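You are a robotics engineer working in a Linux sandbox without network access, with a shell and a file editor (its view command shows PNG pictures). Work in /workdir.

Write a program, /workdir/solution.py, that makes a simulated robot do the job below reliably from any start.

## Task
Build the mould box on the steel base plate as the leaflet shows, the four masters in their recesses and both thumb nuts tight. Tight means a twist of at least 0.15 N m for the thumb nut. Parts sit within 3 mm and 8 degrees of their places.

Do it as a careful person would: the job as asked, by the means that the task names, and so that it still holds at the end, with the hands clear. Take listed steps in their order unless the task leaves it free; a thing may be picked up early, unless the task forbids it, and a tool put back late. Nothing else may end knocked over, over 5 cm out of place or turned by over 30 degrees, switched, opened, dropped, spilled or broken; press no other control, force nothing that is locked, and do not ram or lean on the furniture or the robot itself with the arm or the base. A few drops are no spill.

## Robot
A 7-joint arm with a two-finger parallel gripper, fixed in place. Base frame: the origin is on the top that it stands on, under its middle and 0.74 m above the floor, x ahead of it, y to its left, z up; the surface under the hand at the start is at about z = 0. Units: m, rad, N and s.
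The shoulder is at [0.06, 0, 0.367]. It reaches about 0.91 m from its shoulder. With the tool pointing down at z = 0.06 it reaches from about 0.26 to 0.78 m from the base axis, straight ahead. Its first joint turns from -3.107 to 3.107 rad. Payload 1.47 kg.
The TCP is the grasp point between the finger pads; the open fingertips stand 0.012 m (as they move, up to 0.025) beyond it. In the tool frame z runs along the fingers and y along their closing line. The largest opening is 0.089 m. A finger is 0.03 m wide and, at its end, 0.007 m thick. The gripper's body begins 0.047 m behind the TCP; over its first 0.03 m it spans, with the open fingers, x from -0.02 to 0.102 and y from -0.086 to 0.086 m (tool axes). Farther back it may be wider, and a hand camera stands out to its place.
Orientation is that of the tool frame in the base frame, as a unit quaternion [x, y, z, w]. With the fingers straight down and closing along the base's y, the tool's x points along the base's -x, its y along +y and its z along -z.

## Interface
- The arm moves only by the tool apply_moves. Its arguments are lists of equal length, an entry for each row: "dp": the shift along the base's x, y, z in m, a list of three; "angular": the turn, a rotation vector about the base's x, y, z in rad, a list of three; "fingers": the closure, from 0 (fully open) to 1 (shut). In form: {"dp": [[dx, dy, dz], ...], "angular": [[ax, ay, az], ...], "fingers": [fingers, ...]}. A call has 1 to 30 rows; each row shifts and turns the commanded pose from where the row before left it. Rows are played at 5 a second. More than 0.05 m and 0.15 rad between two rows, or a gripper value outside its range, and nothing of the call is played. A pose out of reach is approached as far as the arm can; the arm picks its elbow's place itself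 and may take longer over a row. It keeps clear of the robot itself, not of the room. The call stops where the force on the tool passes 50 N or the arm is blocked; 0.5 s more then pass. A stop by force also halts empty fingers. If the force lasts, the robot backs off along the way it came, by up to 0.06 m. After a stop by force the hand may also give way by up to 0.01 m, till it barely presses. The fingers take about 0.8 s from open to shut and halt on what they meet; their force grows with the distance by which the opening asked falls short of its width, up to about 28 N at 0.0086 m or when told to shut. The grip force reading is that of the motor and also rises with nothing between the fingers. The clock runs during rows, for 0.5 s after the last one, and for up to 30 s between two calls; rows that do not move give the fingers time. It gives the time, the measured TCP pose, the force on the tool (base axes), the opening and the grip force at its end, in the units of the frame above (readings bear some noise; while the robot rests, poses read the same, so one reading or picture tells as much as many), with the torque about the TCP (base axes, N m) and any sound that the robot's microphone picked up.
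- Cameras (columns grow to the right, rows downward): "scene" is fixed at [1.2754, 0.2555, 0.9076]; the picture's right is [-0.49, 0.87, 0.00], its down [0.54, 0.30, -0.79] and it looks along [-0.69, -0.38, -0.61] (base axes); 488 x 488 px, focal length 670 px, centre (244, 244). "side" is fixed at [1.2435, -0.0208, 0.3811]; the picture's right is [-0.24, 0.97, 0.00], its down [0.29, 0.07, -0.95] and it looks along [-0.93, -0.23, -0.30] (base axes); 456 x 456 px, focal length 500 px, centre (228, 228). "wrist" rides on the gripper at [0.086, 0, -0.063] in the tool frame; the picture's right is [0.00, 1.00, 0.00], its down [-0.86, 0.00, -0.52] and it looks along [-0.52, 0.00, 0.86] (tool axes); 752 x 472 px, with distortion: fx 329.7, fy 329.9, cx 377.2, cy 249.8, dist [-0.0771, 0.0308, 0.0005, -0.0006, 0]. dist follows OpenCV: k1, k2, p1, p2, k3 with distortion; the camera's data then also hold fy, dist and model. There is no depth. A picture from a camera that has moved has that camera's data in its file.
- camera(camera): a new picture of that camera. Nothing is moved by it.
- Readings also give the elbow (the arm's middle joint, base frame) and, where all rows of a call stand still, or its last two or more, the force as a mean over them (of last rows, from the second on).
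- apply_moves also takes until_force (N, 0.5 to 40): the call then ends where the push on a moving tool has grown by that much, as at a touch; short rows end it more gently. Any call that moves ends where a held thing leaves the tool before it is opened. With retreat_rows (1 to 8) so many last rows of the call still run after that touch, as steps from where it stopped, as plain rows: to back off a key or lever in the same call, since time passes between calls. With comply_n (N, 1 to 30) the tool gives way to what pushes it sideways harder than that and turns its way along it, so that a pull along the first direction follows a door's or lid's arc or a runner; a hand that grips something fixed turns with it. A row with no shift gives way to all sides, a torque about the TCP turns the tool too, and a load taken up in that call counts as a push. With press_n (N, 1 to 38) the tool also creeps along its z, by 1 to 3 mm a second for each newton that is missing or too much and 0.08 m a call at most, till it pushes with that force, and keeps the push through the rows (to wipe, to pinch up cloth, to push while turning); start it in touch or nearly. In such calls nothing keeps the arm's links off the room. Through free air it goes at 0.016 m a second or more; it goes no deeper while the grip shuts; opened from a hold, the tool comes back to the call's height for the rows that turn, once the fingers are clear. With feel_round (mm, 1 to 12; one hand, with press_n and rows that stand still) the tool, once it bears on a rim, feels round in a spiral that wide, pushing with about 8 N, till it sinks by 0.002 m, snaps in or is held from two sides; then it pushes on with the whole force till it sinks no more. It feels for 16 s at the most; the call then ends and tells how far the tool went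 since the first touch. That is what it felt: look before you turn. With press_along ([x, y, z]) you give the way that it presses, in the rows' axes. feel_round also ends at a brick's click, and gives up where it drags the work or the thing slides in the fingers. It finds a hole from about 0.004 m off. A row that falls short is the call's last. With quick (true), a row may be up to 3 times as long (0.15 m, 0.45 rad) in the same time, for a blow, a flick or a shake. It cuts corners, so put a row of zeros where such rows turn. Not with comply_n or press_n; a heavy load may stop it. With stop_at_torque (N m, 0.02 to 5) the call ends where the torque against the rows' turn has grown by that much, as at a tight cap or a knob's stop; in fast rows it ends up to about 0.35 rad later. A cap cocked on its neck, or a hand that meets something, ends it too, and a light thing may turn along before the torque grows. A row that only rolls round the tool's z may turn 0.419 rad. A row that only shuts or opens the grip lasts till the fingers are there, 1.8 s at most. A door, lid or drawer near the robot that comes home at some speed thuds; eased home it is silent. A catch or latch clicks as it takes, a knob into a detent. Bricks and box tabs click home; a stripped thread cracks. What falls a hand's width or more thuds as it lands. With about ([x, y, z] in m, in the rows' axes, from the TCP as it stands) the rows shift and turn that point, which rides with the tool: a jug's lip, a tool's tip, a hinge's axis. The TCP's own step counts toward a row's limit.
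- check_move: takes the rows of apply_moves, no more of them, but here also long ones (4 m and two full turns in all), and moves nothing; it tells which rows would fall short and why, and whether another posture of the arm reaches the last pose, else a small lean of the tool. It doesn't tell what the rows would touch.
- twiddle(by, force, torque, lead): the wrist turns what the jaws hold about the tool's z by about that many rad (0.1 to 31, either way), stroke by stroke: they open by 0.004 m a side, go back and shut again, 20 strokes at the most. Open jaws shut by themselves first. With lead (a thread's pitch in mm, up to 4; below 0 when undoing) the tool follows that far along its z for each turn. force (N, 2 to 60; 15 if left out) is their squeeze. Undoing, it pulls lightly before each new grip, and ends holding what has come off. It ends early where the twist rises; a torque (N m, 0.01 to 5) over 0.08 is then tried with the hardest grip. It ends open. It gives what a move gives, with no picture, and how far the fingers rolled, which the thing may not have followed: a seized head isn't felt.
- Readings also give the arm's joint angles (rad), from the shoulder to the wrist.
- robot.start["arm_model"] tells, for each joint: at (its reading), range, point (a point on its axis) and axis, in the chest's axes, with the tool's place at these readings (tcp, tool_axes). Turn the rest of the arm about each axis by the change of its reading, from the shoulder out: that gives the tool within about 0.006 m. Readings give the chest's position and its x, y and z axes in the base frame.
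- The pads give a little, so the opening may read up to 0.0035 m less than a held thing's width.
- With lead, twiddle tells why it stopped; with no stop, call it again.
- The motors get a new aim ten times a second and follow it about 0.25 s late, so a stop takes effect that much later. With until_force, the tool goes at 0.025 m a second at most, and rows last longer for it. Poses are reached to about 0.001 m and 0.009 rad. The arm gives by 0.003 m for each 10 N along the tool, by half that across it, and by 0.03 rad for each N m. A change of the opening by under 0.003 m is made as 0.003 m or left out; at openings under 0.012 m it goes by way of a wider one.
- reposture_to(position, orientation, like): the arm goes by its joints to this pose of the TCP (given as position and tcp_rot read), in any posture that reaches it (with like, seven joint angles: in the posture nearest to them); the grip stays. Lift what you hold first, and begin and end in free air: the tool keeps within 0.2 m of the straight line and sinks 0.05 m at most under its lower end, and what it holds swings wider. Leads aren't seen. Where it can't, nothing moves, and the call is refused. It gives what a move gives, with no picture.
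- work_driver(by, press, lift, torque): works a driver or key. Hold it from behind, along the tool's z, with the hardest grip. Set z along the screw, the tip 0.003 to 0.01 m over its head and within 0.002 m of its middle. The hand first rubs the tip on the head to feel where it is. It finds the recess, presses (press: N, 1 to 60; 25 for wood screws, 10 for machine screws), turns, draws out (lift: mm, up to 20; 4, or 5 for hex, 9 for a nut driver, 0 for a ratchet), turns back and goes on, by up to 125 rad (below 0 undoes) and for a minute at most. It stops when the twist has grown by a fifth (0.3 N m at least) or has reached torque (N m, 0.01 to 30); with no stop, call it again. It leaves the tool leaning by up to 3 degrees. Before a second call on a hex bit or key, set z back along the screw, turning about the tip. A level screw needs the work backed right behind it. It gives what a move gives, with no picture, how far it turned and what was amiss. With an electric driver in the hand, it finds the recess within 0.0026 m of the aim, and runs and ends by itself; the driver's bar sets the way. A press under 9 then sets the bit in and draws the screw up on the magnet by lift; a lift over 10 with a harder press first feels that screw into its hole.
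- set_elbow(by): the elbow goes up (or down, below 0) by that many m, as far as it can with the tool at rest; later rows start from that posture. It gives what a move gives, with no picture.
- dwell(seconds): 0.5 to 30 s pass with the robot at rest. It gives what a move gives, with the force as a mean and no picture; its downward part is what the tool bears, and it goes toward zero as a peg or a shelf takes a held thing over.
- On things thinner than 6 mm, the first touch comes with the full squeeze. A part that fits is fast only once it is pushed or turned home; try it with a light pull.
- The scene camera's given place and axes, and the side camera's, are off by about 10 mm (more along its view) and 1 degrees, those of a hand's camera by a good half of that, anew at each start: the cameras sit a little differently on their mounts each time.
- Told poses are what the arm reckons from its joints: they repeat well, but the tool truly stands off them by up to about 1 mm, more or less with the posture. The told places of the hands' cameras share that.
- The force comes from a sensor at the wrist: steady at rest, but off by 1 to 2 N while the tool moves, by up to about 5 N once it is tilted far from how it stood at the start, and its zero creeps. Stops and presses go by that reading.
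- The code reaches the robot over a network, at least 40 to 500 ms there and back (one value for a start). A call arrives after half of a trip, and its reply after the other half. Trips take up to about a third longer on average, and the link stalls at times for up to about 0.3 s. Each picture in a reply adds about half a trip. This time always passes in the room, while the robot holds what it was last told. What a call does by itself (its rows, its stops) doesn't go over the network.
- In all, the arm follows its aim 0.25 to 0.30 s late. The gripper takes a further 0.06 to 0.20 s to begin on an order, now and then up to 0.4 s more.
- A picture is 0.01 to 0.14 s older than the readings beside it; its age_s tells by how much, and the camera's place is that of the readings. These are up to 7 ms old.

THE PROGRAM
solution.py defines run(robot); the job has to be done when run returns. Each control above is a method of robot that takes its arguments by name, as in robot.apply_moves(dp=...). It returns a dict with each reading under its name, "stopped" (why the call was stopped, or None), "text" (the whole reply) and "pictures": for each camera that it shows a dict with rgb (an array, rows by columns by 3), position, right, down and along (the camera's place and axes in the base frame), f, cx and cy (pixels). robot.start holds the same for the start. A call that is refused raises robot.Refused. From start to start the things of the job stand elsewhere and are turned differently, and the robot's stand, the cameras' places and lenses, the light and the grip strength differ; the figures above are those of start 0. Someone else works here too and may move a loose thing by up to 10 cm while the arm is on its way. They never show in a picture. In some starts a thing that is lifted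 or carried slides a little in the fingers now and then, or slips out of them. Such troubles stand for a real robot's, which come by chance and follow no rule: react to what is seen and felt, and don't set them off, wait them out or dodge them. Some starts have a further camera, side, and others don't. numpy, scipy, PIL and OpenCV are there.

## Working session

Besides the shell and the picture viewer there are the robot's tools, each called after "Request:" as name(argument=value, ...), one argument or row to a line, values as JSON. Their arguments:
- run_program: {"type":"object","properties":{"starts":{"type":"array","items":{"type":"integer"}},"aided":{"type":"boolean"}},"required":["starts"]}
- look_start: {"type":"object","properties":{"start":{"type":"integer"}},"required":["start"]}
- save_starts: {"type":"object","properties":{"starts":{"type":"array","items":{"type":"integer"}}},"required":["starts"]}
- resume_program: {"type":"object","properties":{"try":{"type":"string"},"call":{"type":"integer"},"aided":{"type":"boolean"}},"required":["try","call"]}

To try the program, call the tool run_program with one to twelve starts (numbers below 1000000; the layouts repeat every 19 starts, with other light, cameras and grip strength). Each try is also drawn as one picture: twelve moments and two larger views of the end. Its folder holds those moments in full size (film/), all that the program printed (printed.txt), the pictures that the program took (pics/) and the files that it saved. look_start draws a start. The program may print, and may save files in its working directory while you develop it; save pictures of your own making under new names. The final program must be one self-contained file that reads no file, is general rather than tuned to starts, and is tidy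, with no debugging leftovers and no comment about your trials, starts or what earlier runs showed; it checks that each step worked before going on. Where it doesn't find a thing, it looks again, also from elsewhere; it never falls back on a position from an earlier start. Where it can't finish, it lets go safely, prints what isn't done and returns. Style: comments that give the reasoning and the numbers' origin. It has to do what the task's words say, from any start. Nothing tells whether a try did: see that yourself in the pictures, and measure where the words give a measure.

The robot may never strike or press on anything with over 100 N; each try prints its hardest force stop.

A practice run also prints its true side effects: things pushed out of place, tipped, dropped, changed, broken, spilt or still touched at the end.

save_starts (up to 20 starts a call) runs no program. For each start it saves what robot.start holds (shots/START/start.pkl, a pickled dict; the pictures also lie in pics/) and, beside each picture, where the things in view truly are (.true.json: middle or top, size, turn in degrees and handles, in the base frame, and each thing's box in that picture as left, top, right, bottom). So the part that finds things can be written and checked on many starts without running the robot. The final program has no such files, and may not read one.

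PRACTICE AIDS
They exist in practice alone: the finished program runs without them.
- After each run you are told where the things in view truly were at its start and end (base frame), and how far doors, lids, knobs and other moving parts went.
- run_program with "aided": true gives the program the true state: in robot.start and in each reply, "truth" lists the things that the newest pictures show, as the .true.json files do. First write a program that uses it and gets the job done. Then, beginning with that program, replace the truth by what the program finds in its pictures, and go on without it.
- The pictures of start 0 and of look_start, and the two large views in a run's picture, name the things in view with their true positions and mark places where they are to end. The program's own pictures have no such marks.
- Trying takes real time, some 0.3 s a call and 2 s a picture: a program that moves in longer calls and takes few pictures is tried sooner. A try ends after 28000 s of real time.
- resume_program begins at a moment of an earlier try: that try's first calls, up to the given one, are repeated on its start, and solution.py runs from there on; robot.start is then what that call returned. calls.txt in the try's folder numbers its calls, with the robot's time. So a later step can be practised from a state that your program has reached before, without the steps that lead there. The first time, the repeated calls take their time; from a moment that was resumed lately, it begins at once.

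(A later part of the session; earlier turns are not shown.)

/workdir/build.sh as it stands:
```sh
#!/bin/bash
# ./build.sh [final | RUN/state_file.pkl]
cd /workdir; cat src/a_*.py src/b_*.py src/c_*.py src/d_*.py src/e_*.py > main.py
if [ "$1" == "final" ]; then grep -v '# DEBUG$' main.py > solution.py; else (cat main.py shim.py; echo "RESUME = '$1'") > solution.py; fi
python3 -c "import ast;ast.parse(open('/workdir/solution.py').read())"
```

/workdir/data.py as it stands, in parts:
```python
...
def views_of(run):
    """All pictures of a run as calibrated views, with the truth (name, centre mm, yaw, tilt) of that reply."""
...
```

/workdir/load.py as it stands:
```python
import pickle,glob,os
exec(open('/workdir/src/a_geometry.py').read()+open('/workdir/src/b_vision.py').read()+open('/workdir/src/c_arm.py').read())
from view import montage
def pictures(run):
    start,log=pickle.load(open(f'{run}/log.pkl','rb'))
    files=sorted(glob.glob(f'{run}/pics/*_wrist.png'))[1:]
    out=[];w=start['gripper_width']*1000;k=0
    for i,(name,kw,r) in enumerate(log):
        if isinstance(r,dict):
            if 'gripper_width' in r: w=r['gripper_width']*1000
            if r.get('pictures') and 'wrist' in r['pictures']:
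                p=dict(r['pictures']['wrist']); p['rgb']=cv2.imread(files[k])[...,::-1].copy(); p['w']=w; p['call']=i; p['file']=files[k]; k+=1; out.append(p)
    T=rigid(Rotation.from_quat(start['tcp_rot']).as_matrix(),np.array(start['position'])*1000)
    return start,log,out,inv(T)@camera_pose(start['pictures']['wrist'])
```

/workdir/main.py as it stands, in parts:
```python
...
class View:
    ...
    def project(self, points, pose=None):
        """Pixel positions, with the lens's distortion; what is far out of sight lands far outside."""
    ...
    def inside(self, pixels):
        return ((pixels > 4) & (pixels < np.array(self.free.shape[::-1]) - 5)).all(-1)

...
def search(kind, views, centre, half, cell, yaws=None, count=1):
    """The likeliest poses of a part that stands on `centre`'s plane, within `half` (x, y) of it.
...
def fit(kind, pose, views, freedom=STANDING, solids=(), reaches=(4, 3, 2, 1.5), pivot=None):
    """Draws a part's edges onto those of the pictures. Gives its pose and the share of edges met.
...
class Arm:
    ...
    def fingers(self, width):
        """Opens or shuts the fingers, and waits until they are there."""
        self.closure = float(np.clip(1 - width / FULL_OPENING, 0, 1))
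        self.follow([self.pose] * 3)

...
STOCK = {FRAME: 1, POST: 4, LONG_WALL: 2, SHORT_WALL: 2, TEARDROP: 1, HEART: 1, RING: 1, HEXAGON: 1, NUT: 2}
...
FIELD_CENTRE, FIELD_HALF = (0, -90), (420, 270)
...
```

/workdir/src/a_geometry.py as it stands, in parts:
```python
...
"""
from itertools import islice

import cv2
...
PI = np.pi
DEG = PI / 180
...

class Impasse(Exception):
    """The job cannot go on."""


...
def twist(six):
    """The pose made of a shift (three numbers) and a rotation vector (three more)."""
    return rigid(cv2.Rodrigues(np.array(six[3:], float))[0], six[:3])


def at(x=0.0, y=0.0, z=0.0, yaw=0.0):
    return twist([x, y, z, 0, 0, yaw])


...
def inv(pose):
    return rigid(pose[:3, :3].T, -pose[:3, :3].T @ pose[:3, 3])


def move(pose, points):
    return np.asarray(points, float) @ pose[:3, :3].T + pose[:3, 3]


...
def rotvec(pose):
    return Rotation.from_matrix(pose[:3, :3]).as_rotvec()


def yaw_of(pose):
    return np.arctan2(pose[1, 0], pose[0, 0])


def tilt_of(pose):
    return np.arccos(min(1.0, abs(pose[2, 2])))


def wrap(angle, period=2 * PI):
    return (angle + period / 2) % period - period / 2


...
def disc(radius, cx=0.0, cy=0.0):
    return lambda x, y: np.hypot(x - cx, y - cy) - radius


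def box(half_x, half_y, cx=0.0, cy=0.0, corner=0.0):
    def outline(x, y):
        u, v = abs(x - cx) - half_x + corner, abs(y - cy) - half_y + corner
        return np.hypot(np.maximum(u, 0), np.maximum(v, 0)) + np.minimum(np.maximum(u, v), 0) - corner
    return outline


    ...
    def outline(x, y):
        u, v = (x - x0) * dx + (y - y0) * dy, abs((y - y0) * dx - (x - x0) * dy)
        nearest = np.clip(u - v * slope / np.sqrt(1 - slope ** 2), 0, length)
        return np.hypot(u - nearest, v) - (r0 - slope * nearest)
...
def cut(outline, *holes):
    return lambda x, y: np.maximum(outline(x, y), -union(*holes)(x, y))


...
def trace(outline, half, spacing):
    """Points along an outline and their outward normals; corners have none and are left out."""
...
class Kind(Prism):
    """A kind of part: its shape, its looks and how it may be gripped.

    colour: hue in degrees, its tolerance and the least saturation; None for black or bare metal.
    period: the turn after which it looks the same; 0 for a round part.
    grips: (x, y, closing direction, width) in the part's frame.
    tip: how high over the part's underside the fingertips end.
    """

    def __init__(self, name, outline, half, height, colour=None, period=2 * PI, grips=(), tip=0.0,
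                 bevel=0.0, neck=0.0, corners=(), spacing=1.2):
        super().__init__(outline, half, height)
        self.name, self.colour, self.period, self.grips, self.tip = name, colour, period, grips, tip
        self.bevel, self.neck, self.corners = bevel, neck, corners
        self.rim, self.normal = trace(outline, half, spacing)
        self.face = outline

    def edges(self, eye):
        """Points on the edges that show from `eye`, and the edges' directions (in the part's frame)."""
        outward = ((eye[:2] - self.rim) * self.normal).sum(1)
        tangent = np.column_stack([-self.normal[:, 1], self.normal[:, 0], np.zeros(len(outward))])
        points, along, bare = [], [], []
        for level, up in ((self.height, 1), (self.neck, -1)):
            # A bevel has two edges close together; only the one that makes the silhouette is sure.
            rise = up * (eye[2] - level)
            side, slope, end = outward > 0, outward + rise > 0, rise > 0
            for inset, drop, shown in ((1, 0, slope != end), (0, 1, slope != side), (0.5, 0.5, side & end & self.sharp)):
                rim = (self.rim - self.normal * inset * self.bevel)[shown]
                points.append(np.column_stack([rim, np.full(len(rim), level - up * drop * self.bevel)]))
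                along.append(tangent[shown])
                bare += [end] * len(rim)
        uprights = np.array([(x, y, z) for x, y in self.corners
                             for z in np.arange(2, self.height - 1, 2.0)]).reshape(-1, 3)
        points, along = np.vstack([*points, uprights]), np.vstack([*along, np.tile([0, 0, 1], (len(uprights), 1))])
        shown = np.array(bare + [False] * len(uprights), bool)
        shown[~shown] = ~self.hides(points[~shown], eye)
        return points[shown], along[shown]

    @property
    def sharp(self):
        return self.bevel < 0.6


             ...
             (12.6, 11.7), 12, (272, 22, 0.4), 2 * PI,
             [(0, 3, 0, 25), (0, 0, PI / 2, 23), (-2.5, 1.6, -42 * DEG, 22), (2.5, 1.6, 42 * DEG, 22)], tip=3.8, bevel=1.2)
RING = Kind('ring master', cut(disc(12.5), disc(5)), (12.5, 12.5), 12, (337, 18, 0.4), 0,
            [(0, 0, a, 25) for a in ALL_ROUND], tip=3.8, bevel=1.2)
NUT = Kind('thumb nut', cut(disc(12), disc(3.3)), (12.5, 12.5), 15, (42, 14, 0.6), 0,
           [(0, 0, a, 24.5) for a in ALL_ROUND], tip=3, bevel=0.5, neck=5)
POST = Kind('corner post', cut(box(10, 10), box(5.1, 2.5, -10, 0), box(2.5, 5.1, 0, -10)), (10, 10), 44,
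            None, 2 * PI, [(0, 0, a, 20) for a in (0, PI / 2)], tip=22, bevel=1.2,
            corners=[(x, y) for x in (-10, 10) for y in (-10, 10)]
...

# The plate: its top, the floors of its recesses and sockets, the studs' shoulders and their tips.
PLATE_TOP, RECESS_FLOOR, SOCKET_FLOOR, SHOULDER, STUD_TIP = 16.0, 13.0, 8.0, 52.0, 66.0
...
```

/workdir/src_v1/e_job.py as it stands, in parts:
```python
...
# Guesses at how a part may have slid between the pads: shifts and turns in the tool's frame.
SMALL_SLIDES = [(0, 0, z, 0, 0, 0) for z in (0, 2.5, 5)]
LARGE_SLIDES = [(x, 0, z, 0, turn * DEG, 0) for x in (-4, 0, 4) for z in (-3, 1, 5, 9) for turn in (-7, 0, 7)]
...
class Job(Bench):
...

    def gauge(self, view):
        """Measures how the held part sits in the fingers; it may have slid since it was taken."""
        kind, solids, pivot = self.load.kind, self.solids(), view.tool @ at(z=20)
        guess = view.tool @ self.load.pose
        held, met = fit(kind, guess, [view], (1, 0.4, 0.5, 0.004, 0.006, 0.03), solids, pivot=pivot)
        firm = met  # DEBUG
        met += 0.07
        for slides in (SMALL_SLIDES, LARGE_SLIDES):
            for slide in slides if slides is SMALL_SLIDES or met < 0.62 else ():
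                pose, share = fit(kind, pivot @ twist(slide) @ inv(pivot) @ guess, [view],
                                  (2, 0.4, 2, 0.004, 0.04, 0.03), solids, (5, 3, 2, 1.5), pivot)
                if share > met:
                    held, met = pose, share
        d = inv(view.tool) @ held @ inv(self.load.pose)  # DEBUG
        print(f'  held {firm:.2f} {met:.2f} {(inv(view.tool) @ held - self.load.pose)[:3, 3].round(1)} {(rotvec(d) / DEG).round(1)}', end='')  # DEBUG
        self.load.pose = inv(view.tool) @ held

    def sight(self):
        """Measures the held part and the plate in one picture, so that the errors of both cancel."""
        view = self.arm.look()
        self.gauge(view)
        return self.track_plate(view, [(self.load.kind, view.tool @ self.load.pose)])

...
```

View /workdir/start0/pics/000_scene.png

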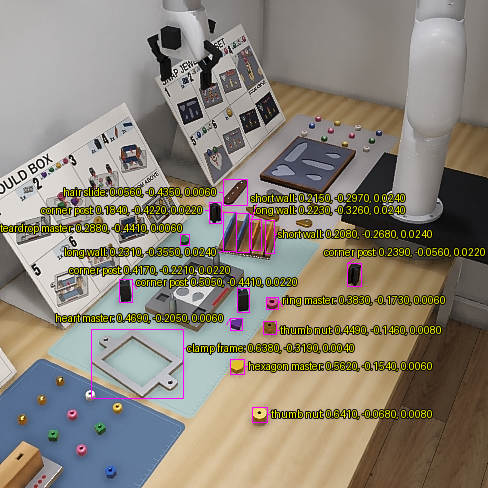

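```bash
cd /workdir && cat dev.py data.py shim.py mk.py; ls runs | tail -40; ls runs/014_start13 | head -20; cat runs/014_start13/debug.txt | head -60
```

```text
import pickle,glob,os,sys,time,re
exec(open('/workdir/main.py').read())
exec(open('/workdir/load.py').read().split('from view import montage')[1]); from view import montage
KINDS={k.name:k for k in [*STOCK,PLATE]}
def state(f):
    class U(pickle.Unpickler):
        def persistent_load(s,p): return None if p[0]=='robot' else KINDS[p[1]] if p[0]=='kind' else globals()[p[1]] if p[0]=='class' else Prism(box(*p[1]),p[1],p[2])
    j=Job.__new__(Job); j.__dict__.update(U(open(f,'rb')).load()); return j
def opened(run,n=None):
    s,l,P,seat=pictures(run); j=state(sorted(glob.glob(f'{run}/state_{"%02d"%n if n is not None else ""}*'))[0])
    V=[View(p,j.arm.mount,j.arm.seat,p['w']) for p in P]
    return j,V,l
def draw(v,kind,pose,solids=(),sc=2,crop=None,im=None,col=(255,0,0),gamma=0.6):
    if im is None: im=cv2.resize(((v.picture['rgb']/255.)**gamma*255).astype(np.uint8),None,fx=sc,fy=sc,interpolation=cv2.INTER_CUBIC)
    P,_=v.edge_points(kind,pose,solids); uv=(v.project(move(pose,P))+0.5)*sc-0.5
    for u in uv: cv2.circle(im,(int(u[0]*8),int(u[1]*8)),7,col,-1,cv2.LINE_AA,3)
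    if crop:
        c=np.clip((v.project(move(pose,[0,0,kind.height/2]))*sc).astype(int),0,np.array(im.shape[1::-1])); im=cv2.copyMakeBorder(im,crop,crop,crop,crop,0)[c[1]:c[1]+2*crop,c[0]:c[0]+2*crop]
    return im
np.set_printoptions(suppress=True,linewidth=150)
exec(open('/workdir/dev.py').read())
def views_of(run):
    """All pictures of a run as calibrated views, with the truth (name, centre mm, yaw, tilt) of that reply."""
    start,log=pickle.load(open(f'{run}/log.pkl','rb'))
    files=[f for f in sorted(glob.glob(f'{run}/pics/*_wrist.png')) if '/000_' not in f]
    states=sorted(glob.glob(f'{run}/state_*')); j=state(states[0]); calls=[int(s[-7:-4]) for s in states]
    out=[];w=start['gripper_width']*1000;k=0;closure=0
    for i,(name,kw,r) in enumerate(log):
        if isinstance(r,dict):
            if 'gripper_width' in r: w=r['gripper_width']*1000
            if name=='apply_moves': closure=kw['fingers'][-1]
            if r.get('pictures'):
                p=dict(r['pictures']['wrist']); p['rgb']=cv2.imread(files[k])[...,::-1].copy(); k+=1
                v=View(p,j.arm.mount,j.arm.seat,w); v.call=i; v.w=w; v.held=closure==1 and w>2; v.truth=r.get('truth'); v.file=files[k-1]
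                n=[s for s,c in zip(states,calls) if c<=i]; v.state=n[-1] if n else None
                out.append(v)
    return j,out


# ---- development recorder
_run = run
def run(robot):
    import pickle, time, os
    log = []
    def strip(r):
        r = dict(r)
        if r.get('pictures'): r['pictures'] = {c: {k: v for k, v in p.items() if k != 'rgb'} for c, p in r['pictures'].items()}
        return r
    class Rec:
        Refused = robot.Refused
        start = robot.start
        def __getattr__(s, name):
            def call(**kw):
                try: r = getattr(robot, name)(**kw)
                except robot.Refused as e:
                    log.append((name, kw, str(e))); raise
                log.append((name, kw, strip(r))); return r
            return call
    kinds = {k.name: k for k in [*STOCK, PLATE]}
    class P(pickle.Pickler):
        def persistent_id(s, o):
            if isinstance(o, Rec): return ('robot',)
            if isinstance(o, Kind): return ('kind', o.name)
            if isinstance(o, Prism): return ('prism', o.half, o.height)
            if isinstance(o, type) and o.__name__ in ('Job', 'Arm', 'Thing', 'Grasp', 'View'): return ('class', o.__name__)
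    rec = Rec()
    class U(pickle.Unpickler):
        def persistent_load(s, p):
            return rec if p[0] == 'robot' else kinds[p[1]] if p[0] == 'kind' else globals()[p[1]] if p[0] == 'class' else Prism(box(*p[1]), p[1], p[2])
    step, base = Job.step, 0
    def saving(self, *a, **k):
        with open(f'state_{len(self.built):02d}_call{base + len(log):03d}.pkl', 'wb') as f: P(f).dump(self.__dict__)
        return step(self, *a, **k)
    Job.step = saving
    if RESUME:
        base = int(RESUME[-7:-4])
        def init(self, robot):
            self.__dict__.update(U(open('/workdir/runs/' + RESUME, 'rb')).load())
        Job.__init__ = init
    t = time.time()
    import sys
    out, sys.stdout = sys.stdout, open('debug.txt', 'w', buffering=1)
    try: _run(rec)
    finally:
        sys.stdout = out
        print(''.join([x[:110].rstrip() + '\n' for x in open('debug.txt') if x.startswith(('Trying', 'SKIP', 'the ', 'Not', 'Done'))][:8]), end='')
        pickle.dump((strip(robot.start), log), open('log.pkl', 'wb')); print('real', round(time.time() - t), 'cpu', round(time.process_time()))
exec(open('data.py').read())
# cache of held / near views with truth
def tpose(t):
    k=KINDS.get(t['name']); 
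    if k is None: return None
    off={'teardrop master':-PI/2}.get(t['name'],0)
    return at(t['centre'][0]*1000,t['centre'][1]*1000,t['centre'][2]*1000-k.height/2,t['yaw']*DEG+off)
if __name__=='__main__':
  out=[]
  for run in sorted(glob.glob('runs/014_*')+glob.glob('runs/012_*')):
    j,V=views_of(run); 
    for a,v in zip(V,V[1:]):
        if v.held and not a.held:
            out.append((run,v.state,[(u.picture,u.w,u.truth,u.call) for u in (a,v)]))
  pickle.dump(out,open('/tmp/held.pkl','wb')); print(len(out))
002_start2
003_start2
004_start2
005_start0
005_start3
005_start5
006_start3
007_start3
008_start3
009_start3
010_start3
011_start3
012_start0
012_start1
012_start2
012_start4
012_start5
012_start6
012_start7
012_start8
013_start4
014_start10
014_start11
014_start12
014_start13
014_start14
014_start15
014_start16
014_start17
014_start18
014_start5
014_start9
calls.txt
debug.txt
film
film.png
log.pkl
pics
printed.txt
solution.py
state_00_call060.pkl
state_01_call080.pkl
state_02_call100.pkl
state_03_call117.pkl
state_04_call137.pkl
state_05_call158.pkl
state_06_call176.pkl
state_07_call196.pkl
state_08_call217.pkl
state_09_call250.pkl
state_10_call286.pkl
state_11_call306.pkl
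plate? [ 423.2 -272.3    5.5] 179.4 0.90
calib [0.83, 0.9, 0.86, 0.87, 0.91, 0.87]
mount [ 0.67  1.23  4.4   1.15  0.57 -1.02] plate [ 423.86 -276.32] rms 0.23
calib [0.79, 0.87, 0.82, 0.82, 0.86, 0.84]
mount [ 0.68  1.24  4.39  1.15  0.57 -1.02] plate [ 423.86 -276.32] rms 0.22
clamp frame 1.70@620,-315 0.83@214,-245
corner post 1.81@213,-397 1.78@320,-382 1.68@242,-338 1.64@278,-117 0.72@6,-184
long wall 2.02@209,-281 1.95@209,-251 1.18@209,-191
short wall 1.81@208,-191 1.47@209,-223 1.39@223,-251
teardrop master 1.83@391,-128 0.98@756,-107
heart master 1.83@296,-286 1.08@569,-141
ring master 1.56@755,-103 1.08@541,-80
hexagon master 1.89@567,-143 1.31@480,-105
thumb nut 1.78@541,-80 1.78@481,-105 1.18@754,-106
hexagon master: cost 2.69 t 113
  near: score 1.22 met 0.92 moved [ 0.  -0.1 -0. ] 0.7
  grip 23.2 of 23.4 stop None err [ 0.1 -0.1 -0.3] F [0.2, 0.3, 0.0]
  held 0.92 0.99 [ 0.1 -0.4  0.3] [-0.   0.  -0.4] plate 0.79 [-0.2  0.6 -0.2] -0.0
  seat row 7: the force on short 0.1 err [ 0.8 -0.1] F [0.0, 0.2, 0.4] w 23.2
 plate 0.79 [-0.3  0.5  0.2] -0.0
  sits 0.92 [-0.2  0.6  0.1] [ 0.  -0.  -0.4]
teardrop master: cost 3.25 t 174
  near: score 1.15 met 0.86 moved [-0.1  0.2 -0. ] -1.7
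  grip 20.7 of 21 stop None err [ 0.1 -0.2 -0.5] F [0.0, 0.3, 0.4]
  held 0.62 0.69 [0.1 0.3 0.1] [ 0.  -0.  -0.4] plate 0.78 [ 0.   0.6 -0.2] -0.0
  seat row 7: the force on short 0.1 err [ 0.6 -0. ] F [0.1, 0.3, 0.8] w 20.7
 plate 0.78 [ 0.1  0.1 -0.1] -0.1
  sits 0.96 [-0.3  0.6  0.1] [0.  0.1 0.7]
heart master: cost 4.76 t 204
  near: score 0.81 met 0.77 moved [ 0.3 -0.2 -0. ] -0.7
  grip 22.3 of 23 stop None err [ 0.2 -0.2 -0.1] F [-0.1, 0.4, 0.5]
  held 0.86 0.93 [ 0.2 -0.3  0.2] [-0.   0.   0.1] plate 0.73 [-0.4 -0.   0.4] -0.1
  seat row 7: the force on short -0.0 err [0.2 0.3] F [0.1, 0.4, 0.7] w 22.3
 plate 0.74 [-0.2  0.3  0.3] -0.1
  sits 0.84 [0.2 0.4 0.1] [ 0. -0. -0.]
ring master: cost 2.37 t 233
  near: score 1.18 met 0.79 moved [ 0.1 -0.7 -0. ] 0.0
  grip 24.8 of 25 stop None err [ 0.1 -0.3  0.1] F [-0.2, 0.4, 0.1]
  held 0.80 0.87 [ 0.7 -0.3  0.6] [-0.   0.1  0. ] plate 0.72 [-0.3 -0.1 -0.1] -0.3
  seat row 7: the force on short 0.3 err [0.4 0.5] F [-0.2, 0.8, 0.8] w 24.8
 plate 0.74 [-0.3  0.1 -0.2] -0.1
  sits 0.89 [ 0.3  0.2 -0. ] [-0.   0.1  0. ]
corner post: cost 2.55 t 267
  near: score 1.16 met 0.92 moved [ 0.3 -0.1 -0. ] 0.3
  grip 20.0 of 20 stop None err [-0.2 -0.4  0.2] F [-0.3, 0.3, 0.1]
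  held 0.79 0.86 [ 1.4 -0.3  0.6] [-0.1  0.2  0.9] plate 0.65 [-0.7  0.2  0.3] 0.0
  seat row 5: the force on short 7.1 err [ 0.2 -0.2] F [-0.5, 0.7, 0.5] w 20.0
  feel short -0.8 off [ 0.3 -0.7] from [0.2 0.2] t 2.6 F [0.0, 0.5, 0.7]  it sank and bears again, or is held from t
 plate 0.72 [-0.4 -0.1  0.4] 0.0
  sits 0.88 [ 0.6 -0.2 -0.6] [-0.1  0.2  0.3]
corner post: cost 2.46 t 300
  near: score 1.09 met 0.97 moved [ 0.1 -0.1 -0. ] -0.9
  grip 20.0 of 20 stop None err [ 0.3 -0.1 -0.4] F [-0.1, 0.1, 0.4]
  held 0.85 0.92 [ 0.3 -0.3 -0. ] [-0.1  0.3 -0.2] plate 0.75 [-0.9  0.  -0.3] 0.1
  seat row 6: the force on short 7.1 err [0.2 0.1] F [0.0, 0.6, 0.1] w 20.0
  feel short -0.1 off [1.1 0.2] from [ 0.2 -0.1] t 17.8 F [-0.3, 7.1, 8.0] None
 plate 0.79 [ 0.2 -0.2  0.3] -0.0
  sits 0.89 [-0.3 -0.7 -0.3] [ 0.3 -0.1 -0.3]
corner post: cost 2.22 t 346
  near: score 1.14 met 0.98 moved [ 0.1 -0.1 -0. ] 1.2
```

```bash
cd /workdir && python3 - <<'E'
import re
s=open('src/e_job.py').read()
a=s.index("    def gauge(self, view):"); b=s.index("    def sight(self):")
new='''    def gauge(self, view):
        """Measures how the held part sits in the fingers; it may have slid down since it was taken."""
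        kind, solids, pivot = self.load.kind, self.solids(), view.tool @ at(z=20)
        guess, fits = inv(pivot) @ view.tool @ self.load.pose, []
        for slides, freedom, doubt in ((SMALL_SLIDES, (1, 0.4, 0.25, 0.001, 0.002, 0.02), 0.07),
                                       (LARGE_SLIDES, (2, 0.4, 2, 0.004, 0.04, 0.03), 0.2)):
            for slide in slides:
                pose, met = fit(kind, pivot @ twist(slide) @ guess, [view], freedom, solids, (5, 3, 2, 1.5), pivot)
                fits.append((met - doubt * any(slide), pose))
            met, held = max(fits, key=lambda found: found[0])
            if met > 0.55:
                break
        d = inv(view.tool) @ held @ inv(self.load.pose)  # DEBUG
        print(f'  held {met:.2f} {(inv(view.tool) @ held - self.load.pose)[:3, 3].round(1)} {(rotvec(d) / DEG).round(1)}', end='')  # DEBUG
        self.load.pose = inv(view.tool) @ held

'''
s=s[:a]+new+s[b:]
s=s.replace("for z in (0, 2.5, 5)]","for z in (0, 2.5, 5, 7.5)]")
open('src/e_job.py','w').write(s)
s=open('src/a_geometry.py').read()
s=s.replace("cut(disc(12), disc(3.3)), (12.5, 12.5), 15","cut(disc(11.8), disc(3.25)), (12.5, 12.5), 15").replace("tip=3, bevel=0.5, neck=5)","tip=3, bevel=0.2, neck=4.5)")
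open('src/a_geometry.py','w').write(s)
E
./build.sh; cat > r1.py <<'E'
exec(open('data.py').read())
ims=[]
for run in ['runs/014_start9','runs/014_start10','runs/014_start12','runs/014_start16']:
    j,V=views_of(run)
    T=None
    for v in V[7:14]:
        ws=[t for t in v.truth if 'wall' in t['name']]
        if len(ws)==4: T=ws
    print(run,[t['name'] for t in V[9].truth if 'rack' in t['name']],[(t['name'][0],np.round(np.array(t['centre'])*1000,1),t['yaw']) for t in T])
    c=np.mean([t['centre'] for t in T],0)*1000
    n=0
    for v in V[7:13]:
        u=v.project(c)
        if v.inside(u) and n<4:
            im=cv2.copyMakeBorder(v.picture['rgb'],100,100,100,100,0)[int(u[1]):int(u[1])+200,int(u[0]):int(u[0])+200]
            ims.append(cv2.resize(im,None,fx=1.6,fy=1.6,interpolation=cv2.INTER_CUBIC)); n+=1
    ims+= [np.zeros((320,320,3),np.uint8)]*(4-n)
cv2.imwrite('/tmp/a.png',np.vstack([np.hstack(ims[i:i+4]) for i in range(0,16,4)])[...,::-1])
E
python3 r1.py
```

```text
runs/014_start9 [] [('l', array([ 266., -258.,   24.]), 160.0), ('l', array([ 256., -286.,   24.]), 160.0), ('s', array([ 287., -202.,   24.]), 160.0), ('s', array([ 276., -230.,   24.]), 160.0)]
runs/014_start10 [] [('l', array([ 255., -341.,   24.]), 176.0), ('l', array([ 253., -371.,   24.]), 176.0), ('s', array([ 259., -281.,   24.]), 176.0), ('s', array([ 257., -311.,   24.]), 176.0)]
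runs/014_start12 [] [('l', array([ 256., -285.,   24.]), -176.0), ('l', array([ 258., -315.,   24.]), -176.0), ('s', array([ 251., -225.,   24.]), -176.0), ('s', array([ 253., -255.,   24.]), -176.0)]
runs/014_start16 [] [('l', array([ 307., -294.,   24.]), 178.0), ('l', array([ 306., -324.,   24.]), 178.0), ('s', array([ 309., -234.,   24.]), 178.0), ('s', array([ 308., -264.,   24.]), 178.0)]
```

View /tmp/a.png

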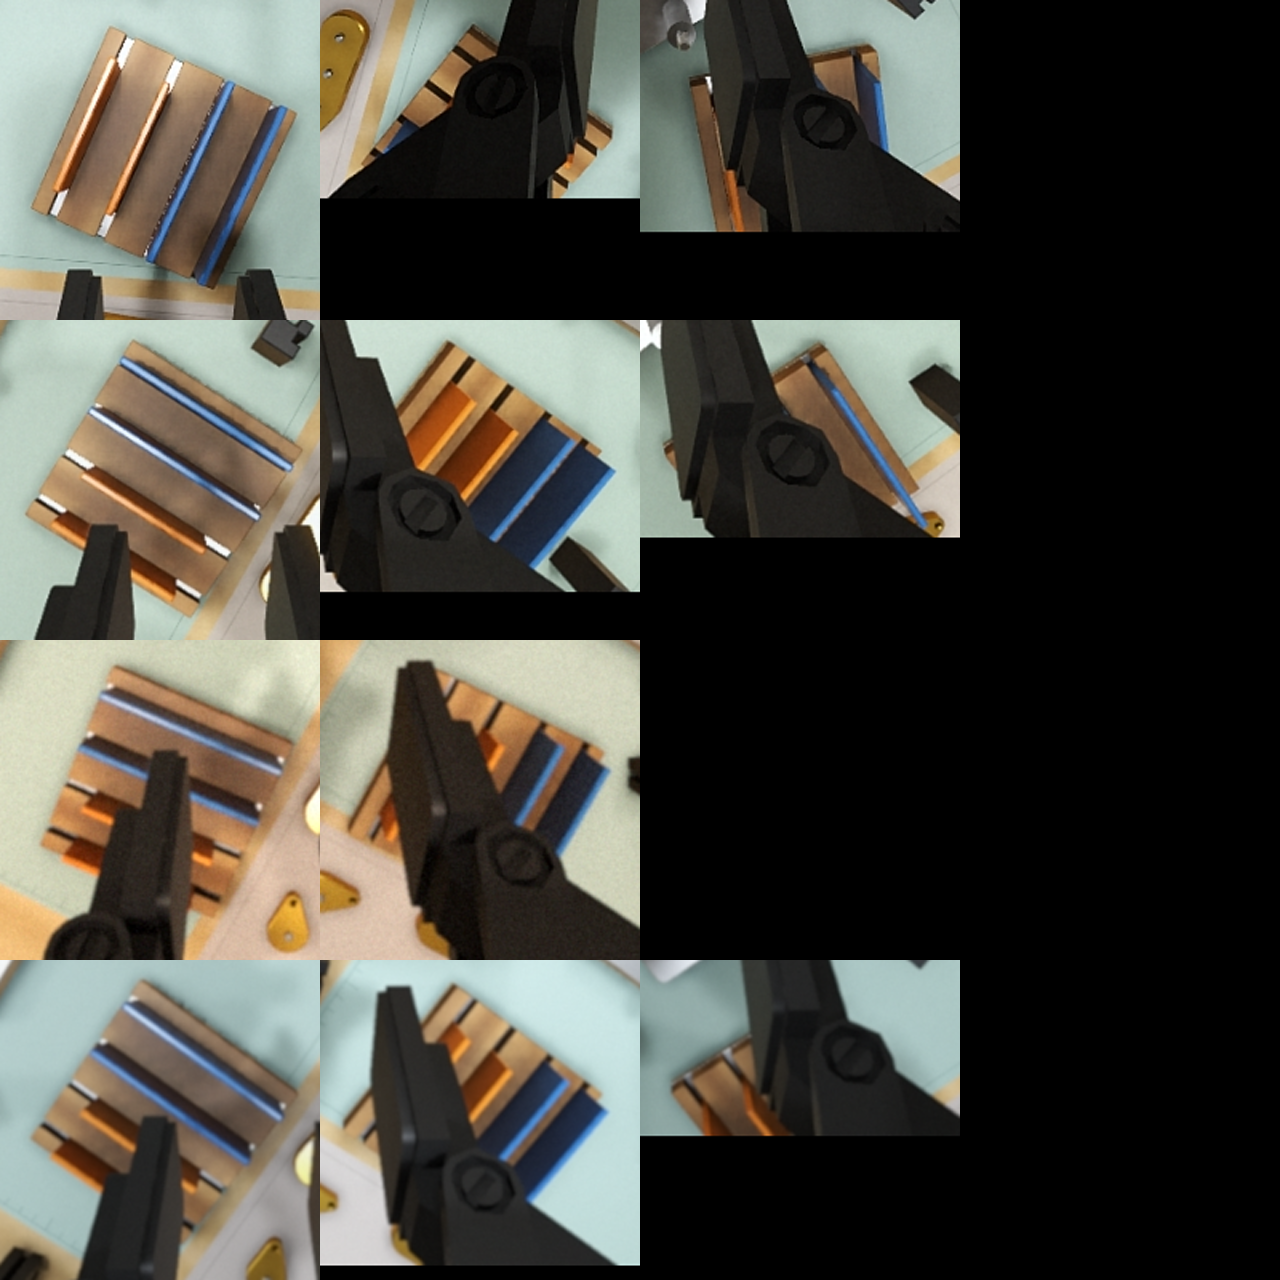

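```bash
cd /workdir && python3 - <<'E'
s=open('src/a_geometry.py').read()
s=s.replace('''# The plate: its top,''','''# The rack that the walls come in: they stand in its four grooves, on a floor 6 mm high.
GROOVES, RACK_FLOOR = (-45, -15, 15, 45), 6.0
RACK = Kind('rack', cut(box(56, 58), *(box(60, 2.5, 0, y) for y in GROOVES)), (56, 58), 15, (28, 14, 0.35), PI, spacing=3)

# The plate: its top,''')
open('src/a_geometry.py','w').write(s)
E
./build.sh; cat > r2.py <<'E'
exec(open('data.py').read())
ims=[]
for run in sorted(glob.glob('runs/014_*')+glob.glob('runs/012_*')):
    j,V=views_of(run)
    n0=int(sorted(glob.glob(run+'/state_*'))[0][-7:-4])
    S=[v for v in V if v.call<n0][-6:]
    W={}
    for v in V[:16]:
        for t in v.truth:
            if 'wall' in t['name']: W[tuple(np.round(t['centre'],2))]=t
    T=list(W.values()); c=np.mean([t['centre'] for t in T],0)*1000; tp=at(c[0],c[1],0,T[0]['yaw']*DEG)
    t0=time.time()
    F=search(RACK,S,j.plate@at(*FIELD_CENTRE),FIELD_HALF,1.5,count=3)
    out=[]
    for p,s in F:
        q,met=fit(RACK,p,S)
        out.append(f'{s:.2f}+{met:.2f} {move(inv(tp),q[:3,3])[:2].round(1)} {wrap(yaw_of(q)-yaw_of(tp),PI)/DEG:.0f}')
    print(run[9:],len(T),move(inv(j.plate),c)[:2].round(),' | '.join(out),f'{time.time()-t0:.0f}s')
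E
python3 r2.py
```

```text
start0 5 [205. -12.] 0.91+0.51 [-0.7 -1.3] 0 | 0.48+0.21 [183.6  74.6] -11 | 0.43+0.06 [ -50.2 -313.7] -16 6s
start1 5 [189. -69.] 0.83+0.57 [ 0.  -0.6] 0 | 0.57+0.23 [  0.3 -75.5] 0 | 0.53+0.04 [ 149.  -268.8] 1 6s
start2 4 [209.  92.] 1.04+0.59 [ 0.1 -0.4] 0 | 0.48+0.28 [-4.4 64.4] 7 | 0.42+0.30 [154.9  11.4] 2 5s
start4 5 [211.  23.] 1.03+0.62 [0.1 0.6] -0 | 0.54+0.04 [ 162.7 -268.5] 6 | 0.53+0.09 [ 213.  -354.1] -83 5s
start5 5 [194. -43.] 1.12+0.61 [-0.  -0.1] -0 | 0.63+0.10 [  94.5 -317.4] -46 | 0.57+0.27 [ -0.4 -70.7] -0 7s
start6 5 [187. -56.] 1.02+0.56 [0.3 0.7] 0 | 0.53+0.15 [ -1.1 -69. ] -2 | 0.50+0.03 [ 142.2 -252.8] 8 5s
start7 5 [215. -40.] 1.12+0.59 [0.1 0.2] -0 | 0.59+0.19 [ -1.4 -67.7] -4 | 0.55+0.04 [ 126.4 -222.9] -1 7s
start8 5 [212. -28.] 1.01+0.55 [-0.4 -0.6] 0 | 0.54+0.25 [ -0.1 -76.1] 0 | 0.49+0.07 [  -3.5 -335.9] 4 5s
start10 5 [218.   2.] 0.95+0.58 [ 0.4 -1.5] -0 | 0.52+0.19 [136.6 115.8] 8 | 0.52+0.04 [  90.3 -303.2] 8 5s
start11 5 [201. -62.] 1.03+0.53 [-0.  -0.3] -0 | 0.58+0.14 [ -0.8 -68.7] -1 | 0.55+0.04 [  27.9 -244. ] -29 5s
start12 5 [220. -56.] 0.76+0.56 [-0.2  0.5] 0 | 0.59+0.11 [  92.9 -269.6] 85 | 0.56+0.02 [-265.2 -282.7] -8 9s
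start13 5 [215. -41.] 0.97+0.59 [0.6 1.6] 0 | 0.57+0.23 [ -0.7 -66.2] -3 | 0.43+0.05 [  34.1 -228. ] 89 5s
start14 5 [205.  13.] 1.01+0.55 [0.1 0.1] 1 | 0.57+0.06 [  18.5 -329.5] -9 | 0.53+0.02 [-299.3 -318.9] -14 5s
start15 5 [217. -21.] 0.95+0.63 [0.7 0.8] 0 | 0.47+0.21 [ -2.1 -69. ] -5 | 0.38+0.09 [ 104.1 -318.7] 88 5s
start16 5 [216. -45.] 0.70+0.52 [ 0.2 -0.9] -0 | 0.50+0.20 [140.1 158.5] 6 | 0.41+0.03 [  98.2 -249.7] 5 5s
start17 5 [215. -39.] 0.85+0.54 [ 0.3 -0.6] 0 | 0.54+0.01 [  89.7 -290.8] -3 | 0.54+0.22 [148.  146.9] 4 4s
start18 5 [185. -21.] 1.00+0.50 [-0.3 -0.2] 0 | 0.49+0.21 [176. 129.] 4 | 0.48+0.04 [  52.  -307.7] -1 6s
start5 5 [194. -43.] 1.12+0.59 [0.2 0.2] -0 | 0.63+0.10 [  94.9 -317.9] -45 | 0.57+0.20 [ -0.4 -65.9] -1 6s
start9 5 [203.  19.] 1.00+0.70 [-0.1  0.5] -0 | 0.52+0.08 [ 172.3 -190.3] -70 | 0.46+0.07 [ 223.6 -247.6] -70 5s
```

```bash
cd /workdir && for r in runs/014_* runs/012_*; do awk -v R=${r:9} '/: cost/{w=($0~/wall|frame/); n=$1} w&&/seat/{match($0,/short [-0-9.]+/); printf "%s%s ", substr(n,1,1), substr($0,RSTART+6,RLENGTH-6)} END{print "  " R}' $r/debug.txt; done; awk '/: cost/{w=($0~/wall|frame|nut/)} w' runs/014_start18/debug.txt | cut -c1-170
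```

```text
s-1.7 s33.1 s32.9 l32.6 l15.8 c0.6   start10
s-1.8 l-0.7 l-0.7 c-0.3   start11
l0.5 l-0.0 c-0.1   start12
s-0.0 s-1.3 l-0.3 l-1.1 c-0.2   start13
s-0.6 s36.1 s35.5 s30.4 s23.9   start14
s-1.0 s33.3 l34.1 l-0.5 c0.3   start15
l37.5 l35.2 l32.4 l30.8   start16
s-0.6 l30.5 l32.8 l28.4 l30.1   start17
s35.3 s-1.1 l0.1 l34.1 c0.4   start18
s-1.2 l-1.4 l-0.1 c-0.7   start5
s33.7 s34.1 s32.7 s32.7 s34.0 s34.4   start9
  start0
s34.7 s34.3 s-0.7 s31.7 s33.3 s-1.5 l-0.4 l-0.2 c0.3   start1
s31.1 s35.7 s0.1 s-1.6 l-0.1 l-0.4 c0.9   start2
  start4
  start5
  start6
  start7
  start8
short wall: cost 4.73 t 490
  near: score 0.50 met 0.77 moved [0.7 0.7 0. ] -0.6
  grip 4.0 of 4 stop None err [-0.1  0.2  0. ] F [0.4, -0.3, 0.1]
  held 0.55 0.66 [-2.1 -0.2 -0.8] [ 0.  -1.8  1. ] plate 0.85 [-0.2 -0.   0.1] 0.0
  seat row 6: the force on short 35.3 err [ 0.6 -0.1] F [0.3, 0.0, 0.7] w 4.0
  feel short 0.8 off [-0.  -0.1] from [ 0.1 -0.6] t 4.9 F [0.2, 0.1, 0.8]  it sank and bears again, or is held from t
 plate 0.84 [-0.1  0.3  0.1] -0.0
  sits 0.88 [-0.6 -0.3 -0.8] [0.1 0.1 0.4]
short wall: cost 4.87 t 536
  near: score 0.53 met 0.83 moved [-0.6 -0.5  0. ] -0.7
  grip 4.0 of 4 stop None err [-0.6 -0.2 -0.3] F [0.6, -0.1, 0.0]
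  held 0.65 0.72 [-1.4  0.5  0.1] [ 0.1 -0.5 -0.1] plate 0.86 [-0.4 -0.1  0.4] 0.2
  seat row 29: the force o short -1.1 err [-0.   0.5] F [0.4, 0.2, 0.4] w 4.0
 plate 0.86 [-0.2 -0.1  0.3] 0.1
  sits 0.90 [0.6 0.9 0.3] [ 0.3  0.5 -0.1]
long wall: cost 2.37 t 581
  near: score 0.65 met 0.87 moved [0.9 1.1 0. ] -0.6
  grip 4.0 of 4 stop None err [ 0.1 -0.2 -0.2] F [0.3, -0.1, 0.4]
  held 0.73 0.80 [-1.2  0.5  0.1] [ 0.1 -0.3  0. ] plate 0.83 [-0.5 -0.1 -0.1] -0.0
  seat row 28: the force o short 0.1 err [-0.1  0. ] F [0.6, -0.4, 0.3] w 4.0
 plate 0.85 [-0.6  0.2 -0. ] -0.0
  sits 0.75 [-1.  -0.8 -0.9] [-0.1  0.1 -0. ]
long wall: cost 2.49 t 618
  near: score 0.64 met 0.87 moved [0.8 0.7 0. ] -0.3
  grip 4.0 of 4 stop None err [-0.5  0.3  0. ] F [0.6, -0.3, 0.1]
  held 0.83 0.90 [-0.7  0.4  0.3] [ 0.1 -0.5  0. ] plate 0.80 [-0.2 -0.1 -0.1] -0.1
  seat row 7: the force on short 34.1 err [ 0.7 -0.8] F [0.4, 0.1, 0.6] w 4.0
  feel short -0.6 off [-0.5  1.1] from [0.7 0.8] t 19.7 F [-2.6, 0.9, 9.9] None
 plate 0.79 [-0.1 -0.1 -0. ] -0.1
  sits 0.75 [-1.1  0.7 -0.7] [-0.2  0.2  0.2]
clamp frame: cost 2.59 t 671
  near: score 1.05 met 0.70 moved [ 0.4 -0.1  0. ] -0.1
  grip 15.1 of 15 stop None err [ 0.2 -0.  -0.7] F [0.6, -0.3, 0.3]
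  held 0.77 0.84 [-0.2  0.6 -0.9] [ 0.2 -0.1 -0. ] plate 0.87 [-0.2  0.  -0.3] -0.1
  seat row 14: the force o short 0.4 err [-0.1 -0.3] F [-0.6, -0.9, 0.5] w 14.7
 plate 0.75 [-0.4 -0.4  0.2] -0.1
  sits 0.78 [ 0.3  0.6 -0.2] [-0. -0.  0.]
thumb nut: cost 1.92 t 713
  near: score 1.09 met 0.69 moved [ 1.   0.7 -0. ] 0.0
  grip 24.8 of 24.5 stop None err [0.3 0.3 0.3] F [0.3, -0.3, -0.1]
  held 0.90 0.97 [-1.2  0.5  0.3] [ 0.   0.2 -0. ] plate 0.81 [0.5 0.  0.4] -0.2
  seat row 5: the force on short 5.2 err [-1.2 -0.2] F [-2.1, -0.7, 1.1] w 24.8
 plate 0.76 [0.7 0.1 0.8] 0.1
  sits 0.51 [-1.4 -0.7 -0.5] [ 0.1 -0.3  0. ]
thumb nut: cost 2.00 t 753
  near: score 1.02 met 0.95 moved [ 1.   0.4 -0. ] 0.0
  grip 24.8 of 24.5 stop None err [ 1.5  0.2 -0. ] F [0.6, -0.4, 0.2]
  held 0.85 0.92 [-2.1  0.5 -0.1] [ 0.   0.2 -0. ] plate 0.84 [-0.4 -0.1  0.2] 0.1
  seat row 5: the force on short 4.5 err [-1.   0.3] F [0.7, -0.8, -2.6] w 24.4
 plate 0.85 [-0.   0.   0.2] -0.2
  sits 0.25 [-0.3 -0.3 -0.2] [-0. -0. -0.]
```

```bash
cd /workdir && cat > w1.py <<'E'
import pickle,glob,numpy as np
A=[]
for run in sorted(glob.glob('runs/014_*')):
    start,log=pickle.load(open(f'{run}/log.pkl','rb'))
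    cmd=np.array(start['position']); E=[]
    for name,kw,r in log:
        if not isinstance(r,dict) or 'position' not in r or name=='camera': E.append(None); continue
        if name=='apply_moves':
            cmd=cmd+np.sum(kw['dp'],0)
        elif name=='reposture_to': cmd=np.array(kw['position'])
        e=(np.array(r['position'])-cmd)*1000
        E.append((e,kw))
        if r.get('stopped') or kw.get('press_n'): cmd=np.array(r['position'])
    for k in range(3,len(E)):
        if E[k] and E[k][1].get('until_force')==5 and E[k-1] and E[k-2] is None and E[k-3]:
            A.append(np.r_[E[k-3][0][:2],E[k-1][0][:2],E[k][0][:2],len(E[k][1]['dp'])])
A=np.array(A); A=A[abs(A[:,:6]).max(1)<4]; print(len(A),A[:,:6].std(0).round(2), A[:,:6].mean(0).round(2))
print(np.corrcoef(A[:,:6].T).round(2))
print((A[:,4:6]-A[:,2:4]).std(0))
E
python3 w1.py; grep -h "" runs/014_start18/calls.txt | sed -n 100,112p | cut -c1-200
```

```text
152 [0.58 0.39 0.54 0.4  0.56 0.4 ] [-0.   -0.02 -0.07  0.07  0.11  0.  ]
[[ 1.   -0.43  0.72 -0.32  0.61 -0.29]
 [-0.43  1.   -0.34  0.35 -0.29  0.44]
 [ 0.72 -0.34  1.   -0.29  0.71 -0.34]
 [-0.32  0.35 -0.29  1.   -0.17  0.53]
 [ 0.61 -0.29  0.71 -0.17  1.   -0.28]
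 [-0.29  0.44 -0.34  0.53 -0.28  1.  ]]
[0.41923074 0.38929361]
100 248.2 s apply_moves
101 250.3 s apply_moves
102 252.1 s reposture_to
103 253.4 s apply_moves
104 253.9 s camera
105 256.1 s apply_moves
106 257.9 s apply_moves
107 259.9 s apply_moves
108 261.7 s apply_moves
109 263.3 s apply_moves
110 265.9 s apply_moves
111 269.8 s reposture_to
112 271.4 s apply_moves
```

```bash
cd /workdir && cat > n1.py <<'E'
exec(open('data.py').read())
ims=[]
for run in ['runs/014_start18','runs/014_start13','runs/014_start11','runs/014_start15']:
    j,V=views_of(run); C=[]
    for v in V:
        for t in v.truth or []:
            if t['name']=='thumb nut':
                c=np.array(t['centre'])*1000; s=v.pose[:3,3]-c; d=np.linalg.norm(s); u=v.project(c)
                if v.inside(u) and v.free[int(u[1]),int(u[0])] and d<300: C.append((s[2]/d,d,v,u))
    C.sort(key=lambda c:c[0])
    for e,d,v,u in C[:4]:
        h=int(22*330/d); im=cv2.copyMakeBorder(v.picture['rgb'],h,h,h,h,0)[int(u[1]):int(u[1])+2*h,int(u[0]):int(u[0])+2*h]
        ims.append(cv2.resize(im,(240,240),interpolation=cv2.INTER_CUBIC))
cv2.imwrite('/tmp/a.png',np.vstack([np.hstack(ims[i:i+8]) for i in range(0,16,8)])[...,::-1])
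print([t for t in V[8].truth if t['name']=='thumb nut'])
E
python3 n1.py
```

```text
[{'name': 'thumb nut', 'centre': [0.597, -0.409, 0.008], 'size': [0.025, 0.025, 0.015], 'yaw': -129.0, 'tilt': 0, 'foot_top_z': [0.0, 0.015]}, {'name': 'thumb nut', 'centre': [0.782, -0.162, 0.008], 'size': [0.025, 0.025, 0.015], 'yaw': -180.0, 'tilt': 0, 'foot_top_z': [0.0, 0.015]}]
```

View /tmp/a.png

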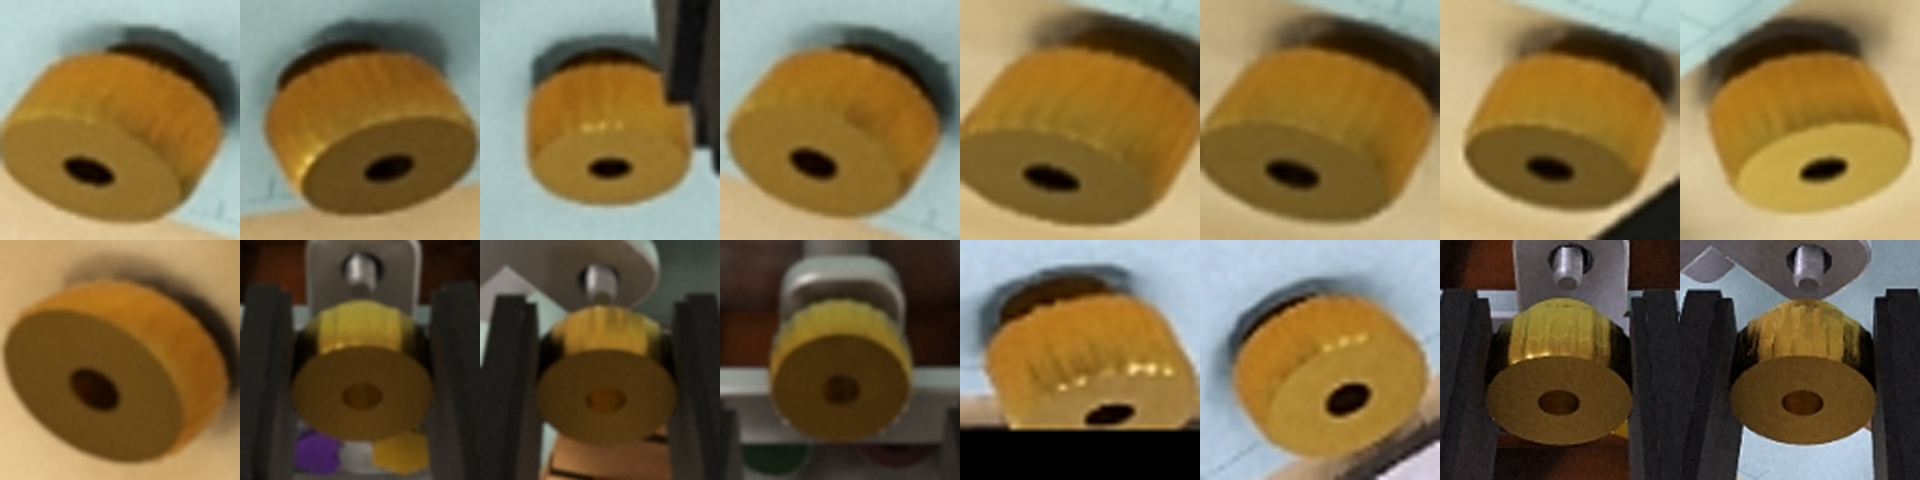

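```bash
cd /workdir && cp -r src src_v2 && python3 - <<'E'
s=open('src/a_geometry.py').read()
s=s.replace('''class Impasse(Exception):''','''class Slip(Setback):
    """The held part has left the fingers."""


class Impasse(Exception):''')
s=s.replace('''def tilt_of(pose):
    return np.arccos(min(1.0, abs(pose[2, 2])))
''','''def tilt_of(pose):
    return np.arccos(np.clip(pose[2, 2], -1, 1))
''')
s=s.replace('''    tip: how high over the part's underside the fingertips end.
    """

    def __init__(self, name, outline, half, height, colour=None, period=2 * PI, grips=(), tip=0.0,
                 bevel=0.0, neck=0.0, corners=(), spacing=1.2):
        super().__init__(outline, half, height)
        self.name, self.colour, self.period, self.grips, self.tip = name, colour, period, grips, tip
        self.bevel, self.neck, self.corners = bevel, neck, corners
        self.rim, self.normal = trace(outline, half, spacing)
        self.face = outline
''','''    tip: how high over the part's underside the fingertips end.
    mirror: the direction of the line about which it can be turned over and stay the same, if any.
    neck: the height of a narrower foot under the outline.
    """

    def __init__(self, name, outline, half, height, colour=None, period=2 * PI, grips=(), tip=0.0,
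                 mirror=0.0, bevel=0.0, neck=0.0, corners=(), spacing=1.2):
        super().__init__(outline, half, height)
        self.name, self.colour, self.period, self.grips, self.tip = name, colour, period, grips, tip
        self.mirror, self.bevel, self.neck, self.corners = mirror, bevel, neck, corners
        self.rim, self.normal = trace(outline, half, spacing)
        self.face, self.middle = outline, at(z=height / 2)

    def topside(self, pose):
        """The same lie of the part, told with its top upwards if its two ends are alike."""
        if self.mirror is None or pose[2, 2] >= 0:
            return pose
        return pose @ twist([0, 0, self.height, PI * np.cos(self.mirror), PI * np.sin(self.mirror), 0])

    @cached_property
    def surface(self):
        """Points all over the part, about its middle, and their normals, as long as their area."""
        spacing = np.sqrt((self.half[0] + self.half[1]) * self.height + 2 * self.half[0] * self.half[1]) / 8
        rim, normal = trace(self.outline, self.half, spacing)
        count = int(self.height / spacing) + 2
        x, y = (grid.ravel() for grid in np.meshgrid(*(np.arange(min(spacing / 2, h) - h, h, spacing) for h in self.half)))
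        face = np.column_stack([x, y])[self.outline(x, y) < 0]
        patches = [(rim * (0.8 if z < self.neck else 1), z, np.column_stack([normal, np.zeros(len(rim))]) * self.height / count)
                   for z in np.linspace(0, self.height, count)]
        patches += [(face * (0.8 if z < self.neck else 1), z, np.tile([0, 0, up * min(spacing, 2 * self.half[1])], (len(face), 1)))
                    for z, up in ((0, -1), (self.height, 1))]
        return (np.vstack([np.column_stack([xy, np.full(len(xy), z - self.height / 2)]) for xy, z, _ in patches]),
                np.vstack([normals for *_, normals in patches]) * spacing)
''')
s=s.replace("from itertools import islice\n","from functools import cached_property\nfrom itertools import islice\n")
s=s.replace("(2.5, 1.6, 42 * DEG, 22)], tip=3.8, bevel=1.2)","(2.5, 1.6, 42 * DEG, 22)],\n             tip=3.8, mirror=PI / 2, bevel=1.2)")
s=s.replace("tip=3, bevel=0.2, neck=4.5)","tip=3, mirror=None, bevel=0.2, neck=4.5)")
s=s.replace("for a in (0, PI / 2)], tip=22, bevel=1.2,","for a in (0, PI / 2)], tip=22, mirror=PI / 4, bevel=1.2,")
open('src/a_geometry.py','w').write(s)
E
./build.sh; python3 - <<'E'
exec(open('/workdir/dev.py').read())
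for k in STOCK:
    p,n=k.surface; print(k.name,len(p),np.maximum(n,0).sum(0).round(),p.min(0).round(1),p.max(0).round(1))
E
```

```text
clamp frame 228 [1513. 2417. 6962.] [-94. -53.  -4.] [94. 53.  4.]
corner post 298 [1084.  904.  388.] [-10. -10. -22.] [10. 10. 22.]
long wall 316 [   0. 3740.  416.] [-49.5  -2.  -18. ] [49.5  2.  18. ]
short wall 309 [ 178. 2676.  297.] [-36.3  -2.  -18. ] [37.5  2.  18. ]
teardrop master 196 [226. 290. 406.] [-13.  -10.4  -6. ] [14.4 10.4  6. ]
heart master 184 [252. 267. 385.] [-12.5 -10.2  -6. ] [12.4 11.3  6. ]
ring master 254 [393. 402. 402.] [-12.5 -12.5  -6. ] [12.5 12.5  6. ]
hexagon master 209 [194. 280. 502.] [-12.7 -11.7  -6. ] [12.9 11.7  6. ]
thumb nut 236 [422. 422. 397.] [-11.8 -11.8  -7.5] [11.8 11.8  7.5]
```

```bash
cd /workdir && python3 - <<'E'
import pickle,glob
for run in sorted(glob.glob('runs/01[024]_*')):
    try: start,log=pickle.load(open(f'{run}/log.pkl','rb'))
    except Exception: continue
    for i,(n,kw,r) in enumerate(log):
        if isinstance(r,dict) and r.get('stopped') and not any(w in r['stopped'] for w in ('force on','sank','twist','felt','feel')):
            print(run[5:],i,n,r['stopped'][:150],r['gripper_width'],r.get('sound'),log[i+1][2].get('gripper_width') if i+1<len(log) else '')
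print(r.keys())
E
```

```text
010_start3 28 apply_moves stopped in row 5: the held thing left the tool; the commanded pose is now the measured one 0.0 None 0.0301
012_start2 338 apply_moves stopped in row 4: the held thing left the tool; the commanded pose is now the measured one 0.0 None 0.03
014_start15 90 apply_moves stopped in row 3: the held thing left the tool; the commanded pose is now the measured one 0.0 None 0.03
014_start5 229 apply_moves stopped in row 3: the held thing left the tool; the commanded pose is now the measured one 0.0 None 0.03
dict_keys(['stopped', 'text', 'time_s', 'position', 'tcp_rot', 'force', 'wrist_torque', 'gripper_width', 'grasp_force', 'joint angles', 'elbow', "joints allow a turn about the tool's z of", 'chest position', 'chest axes', 'truth', 'pictures'])
```

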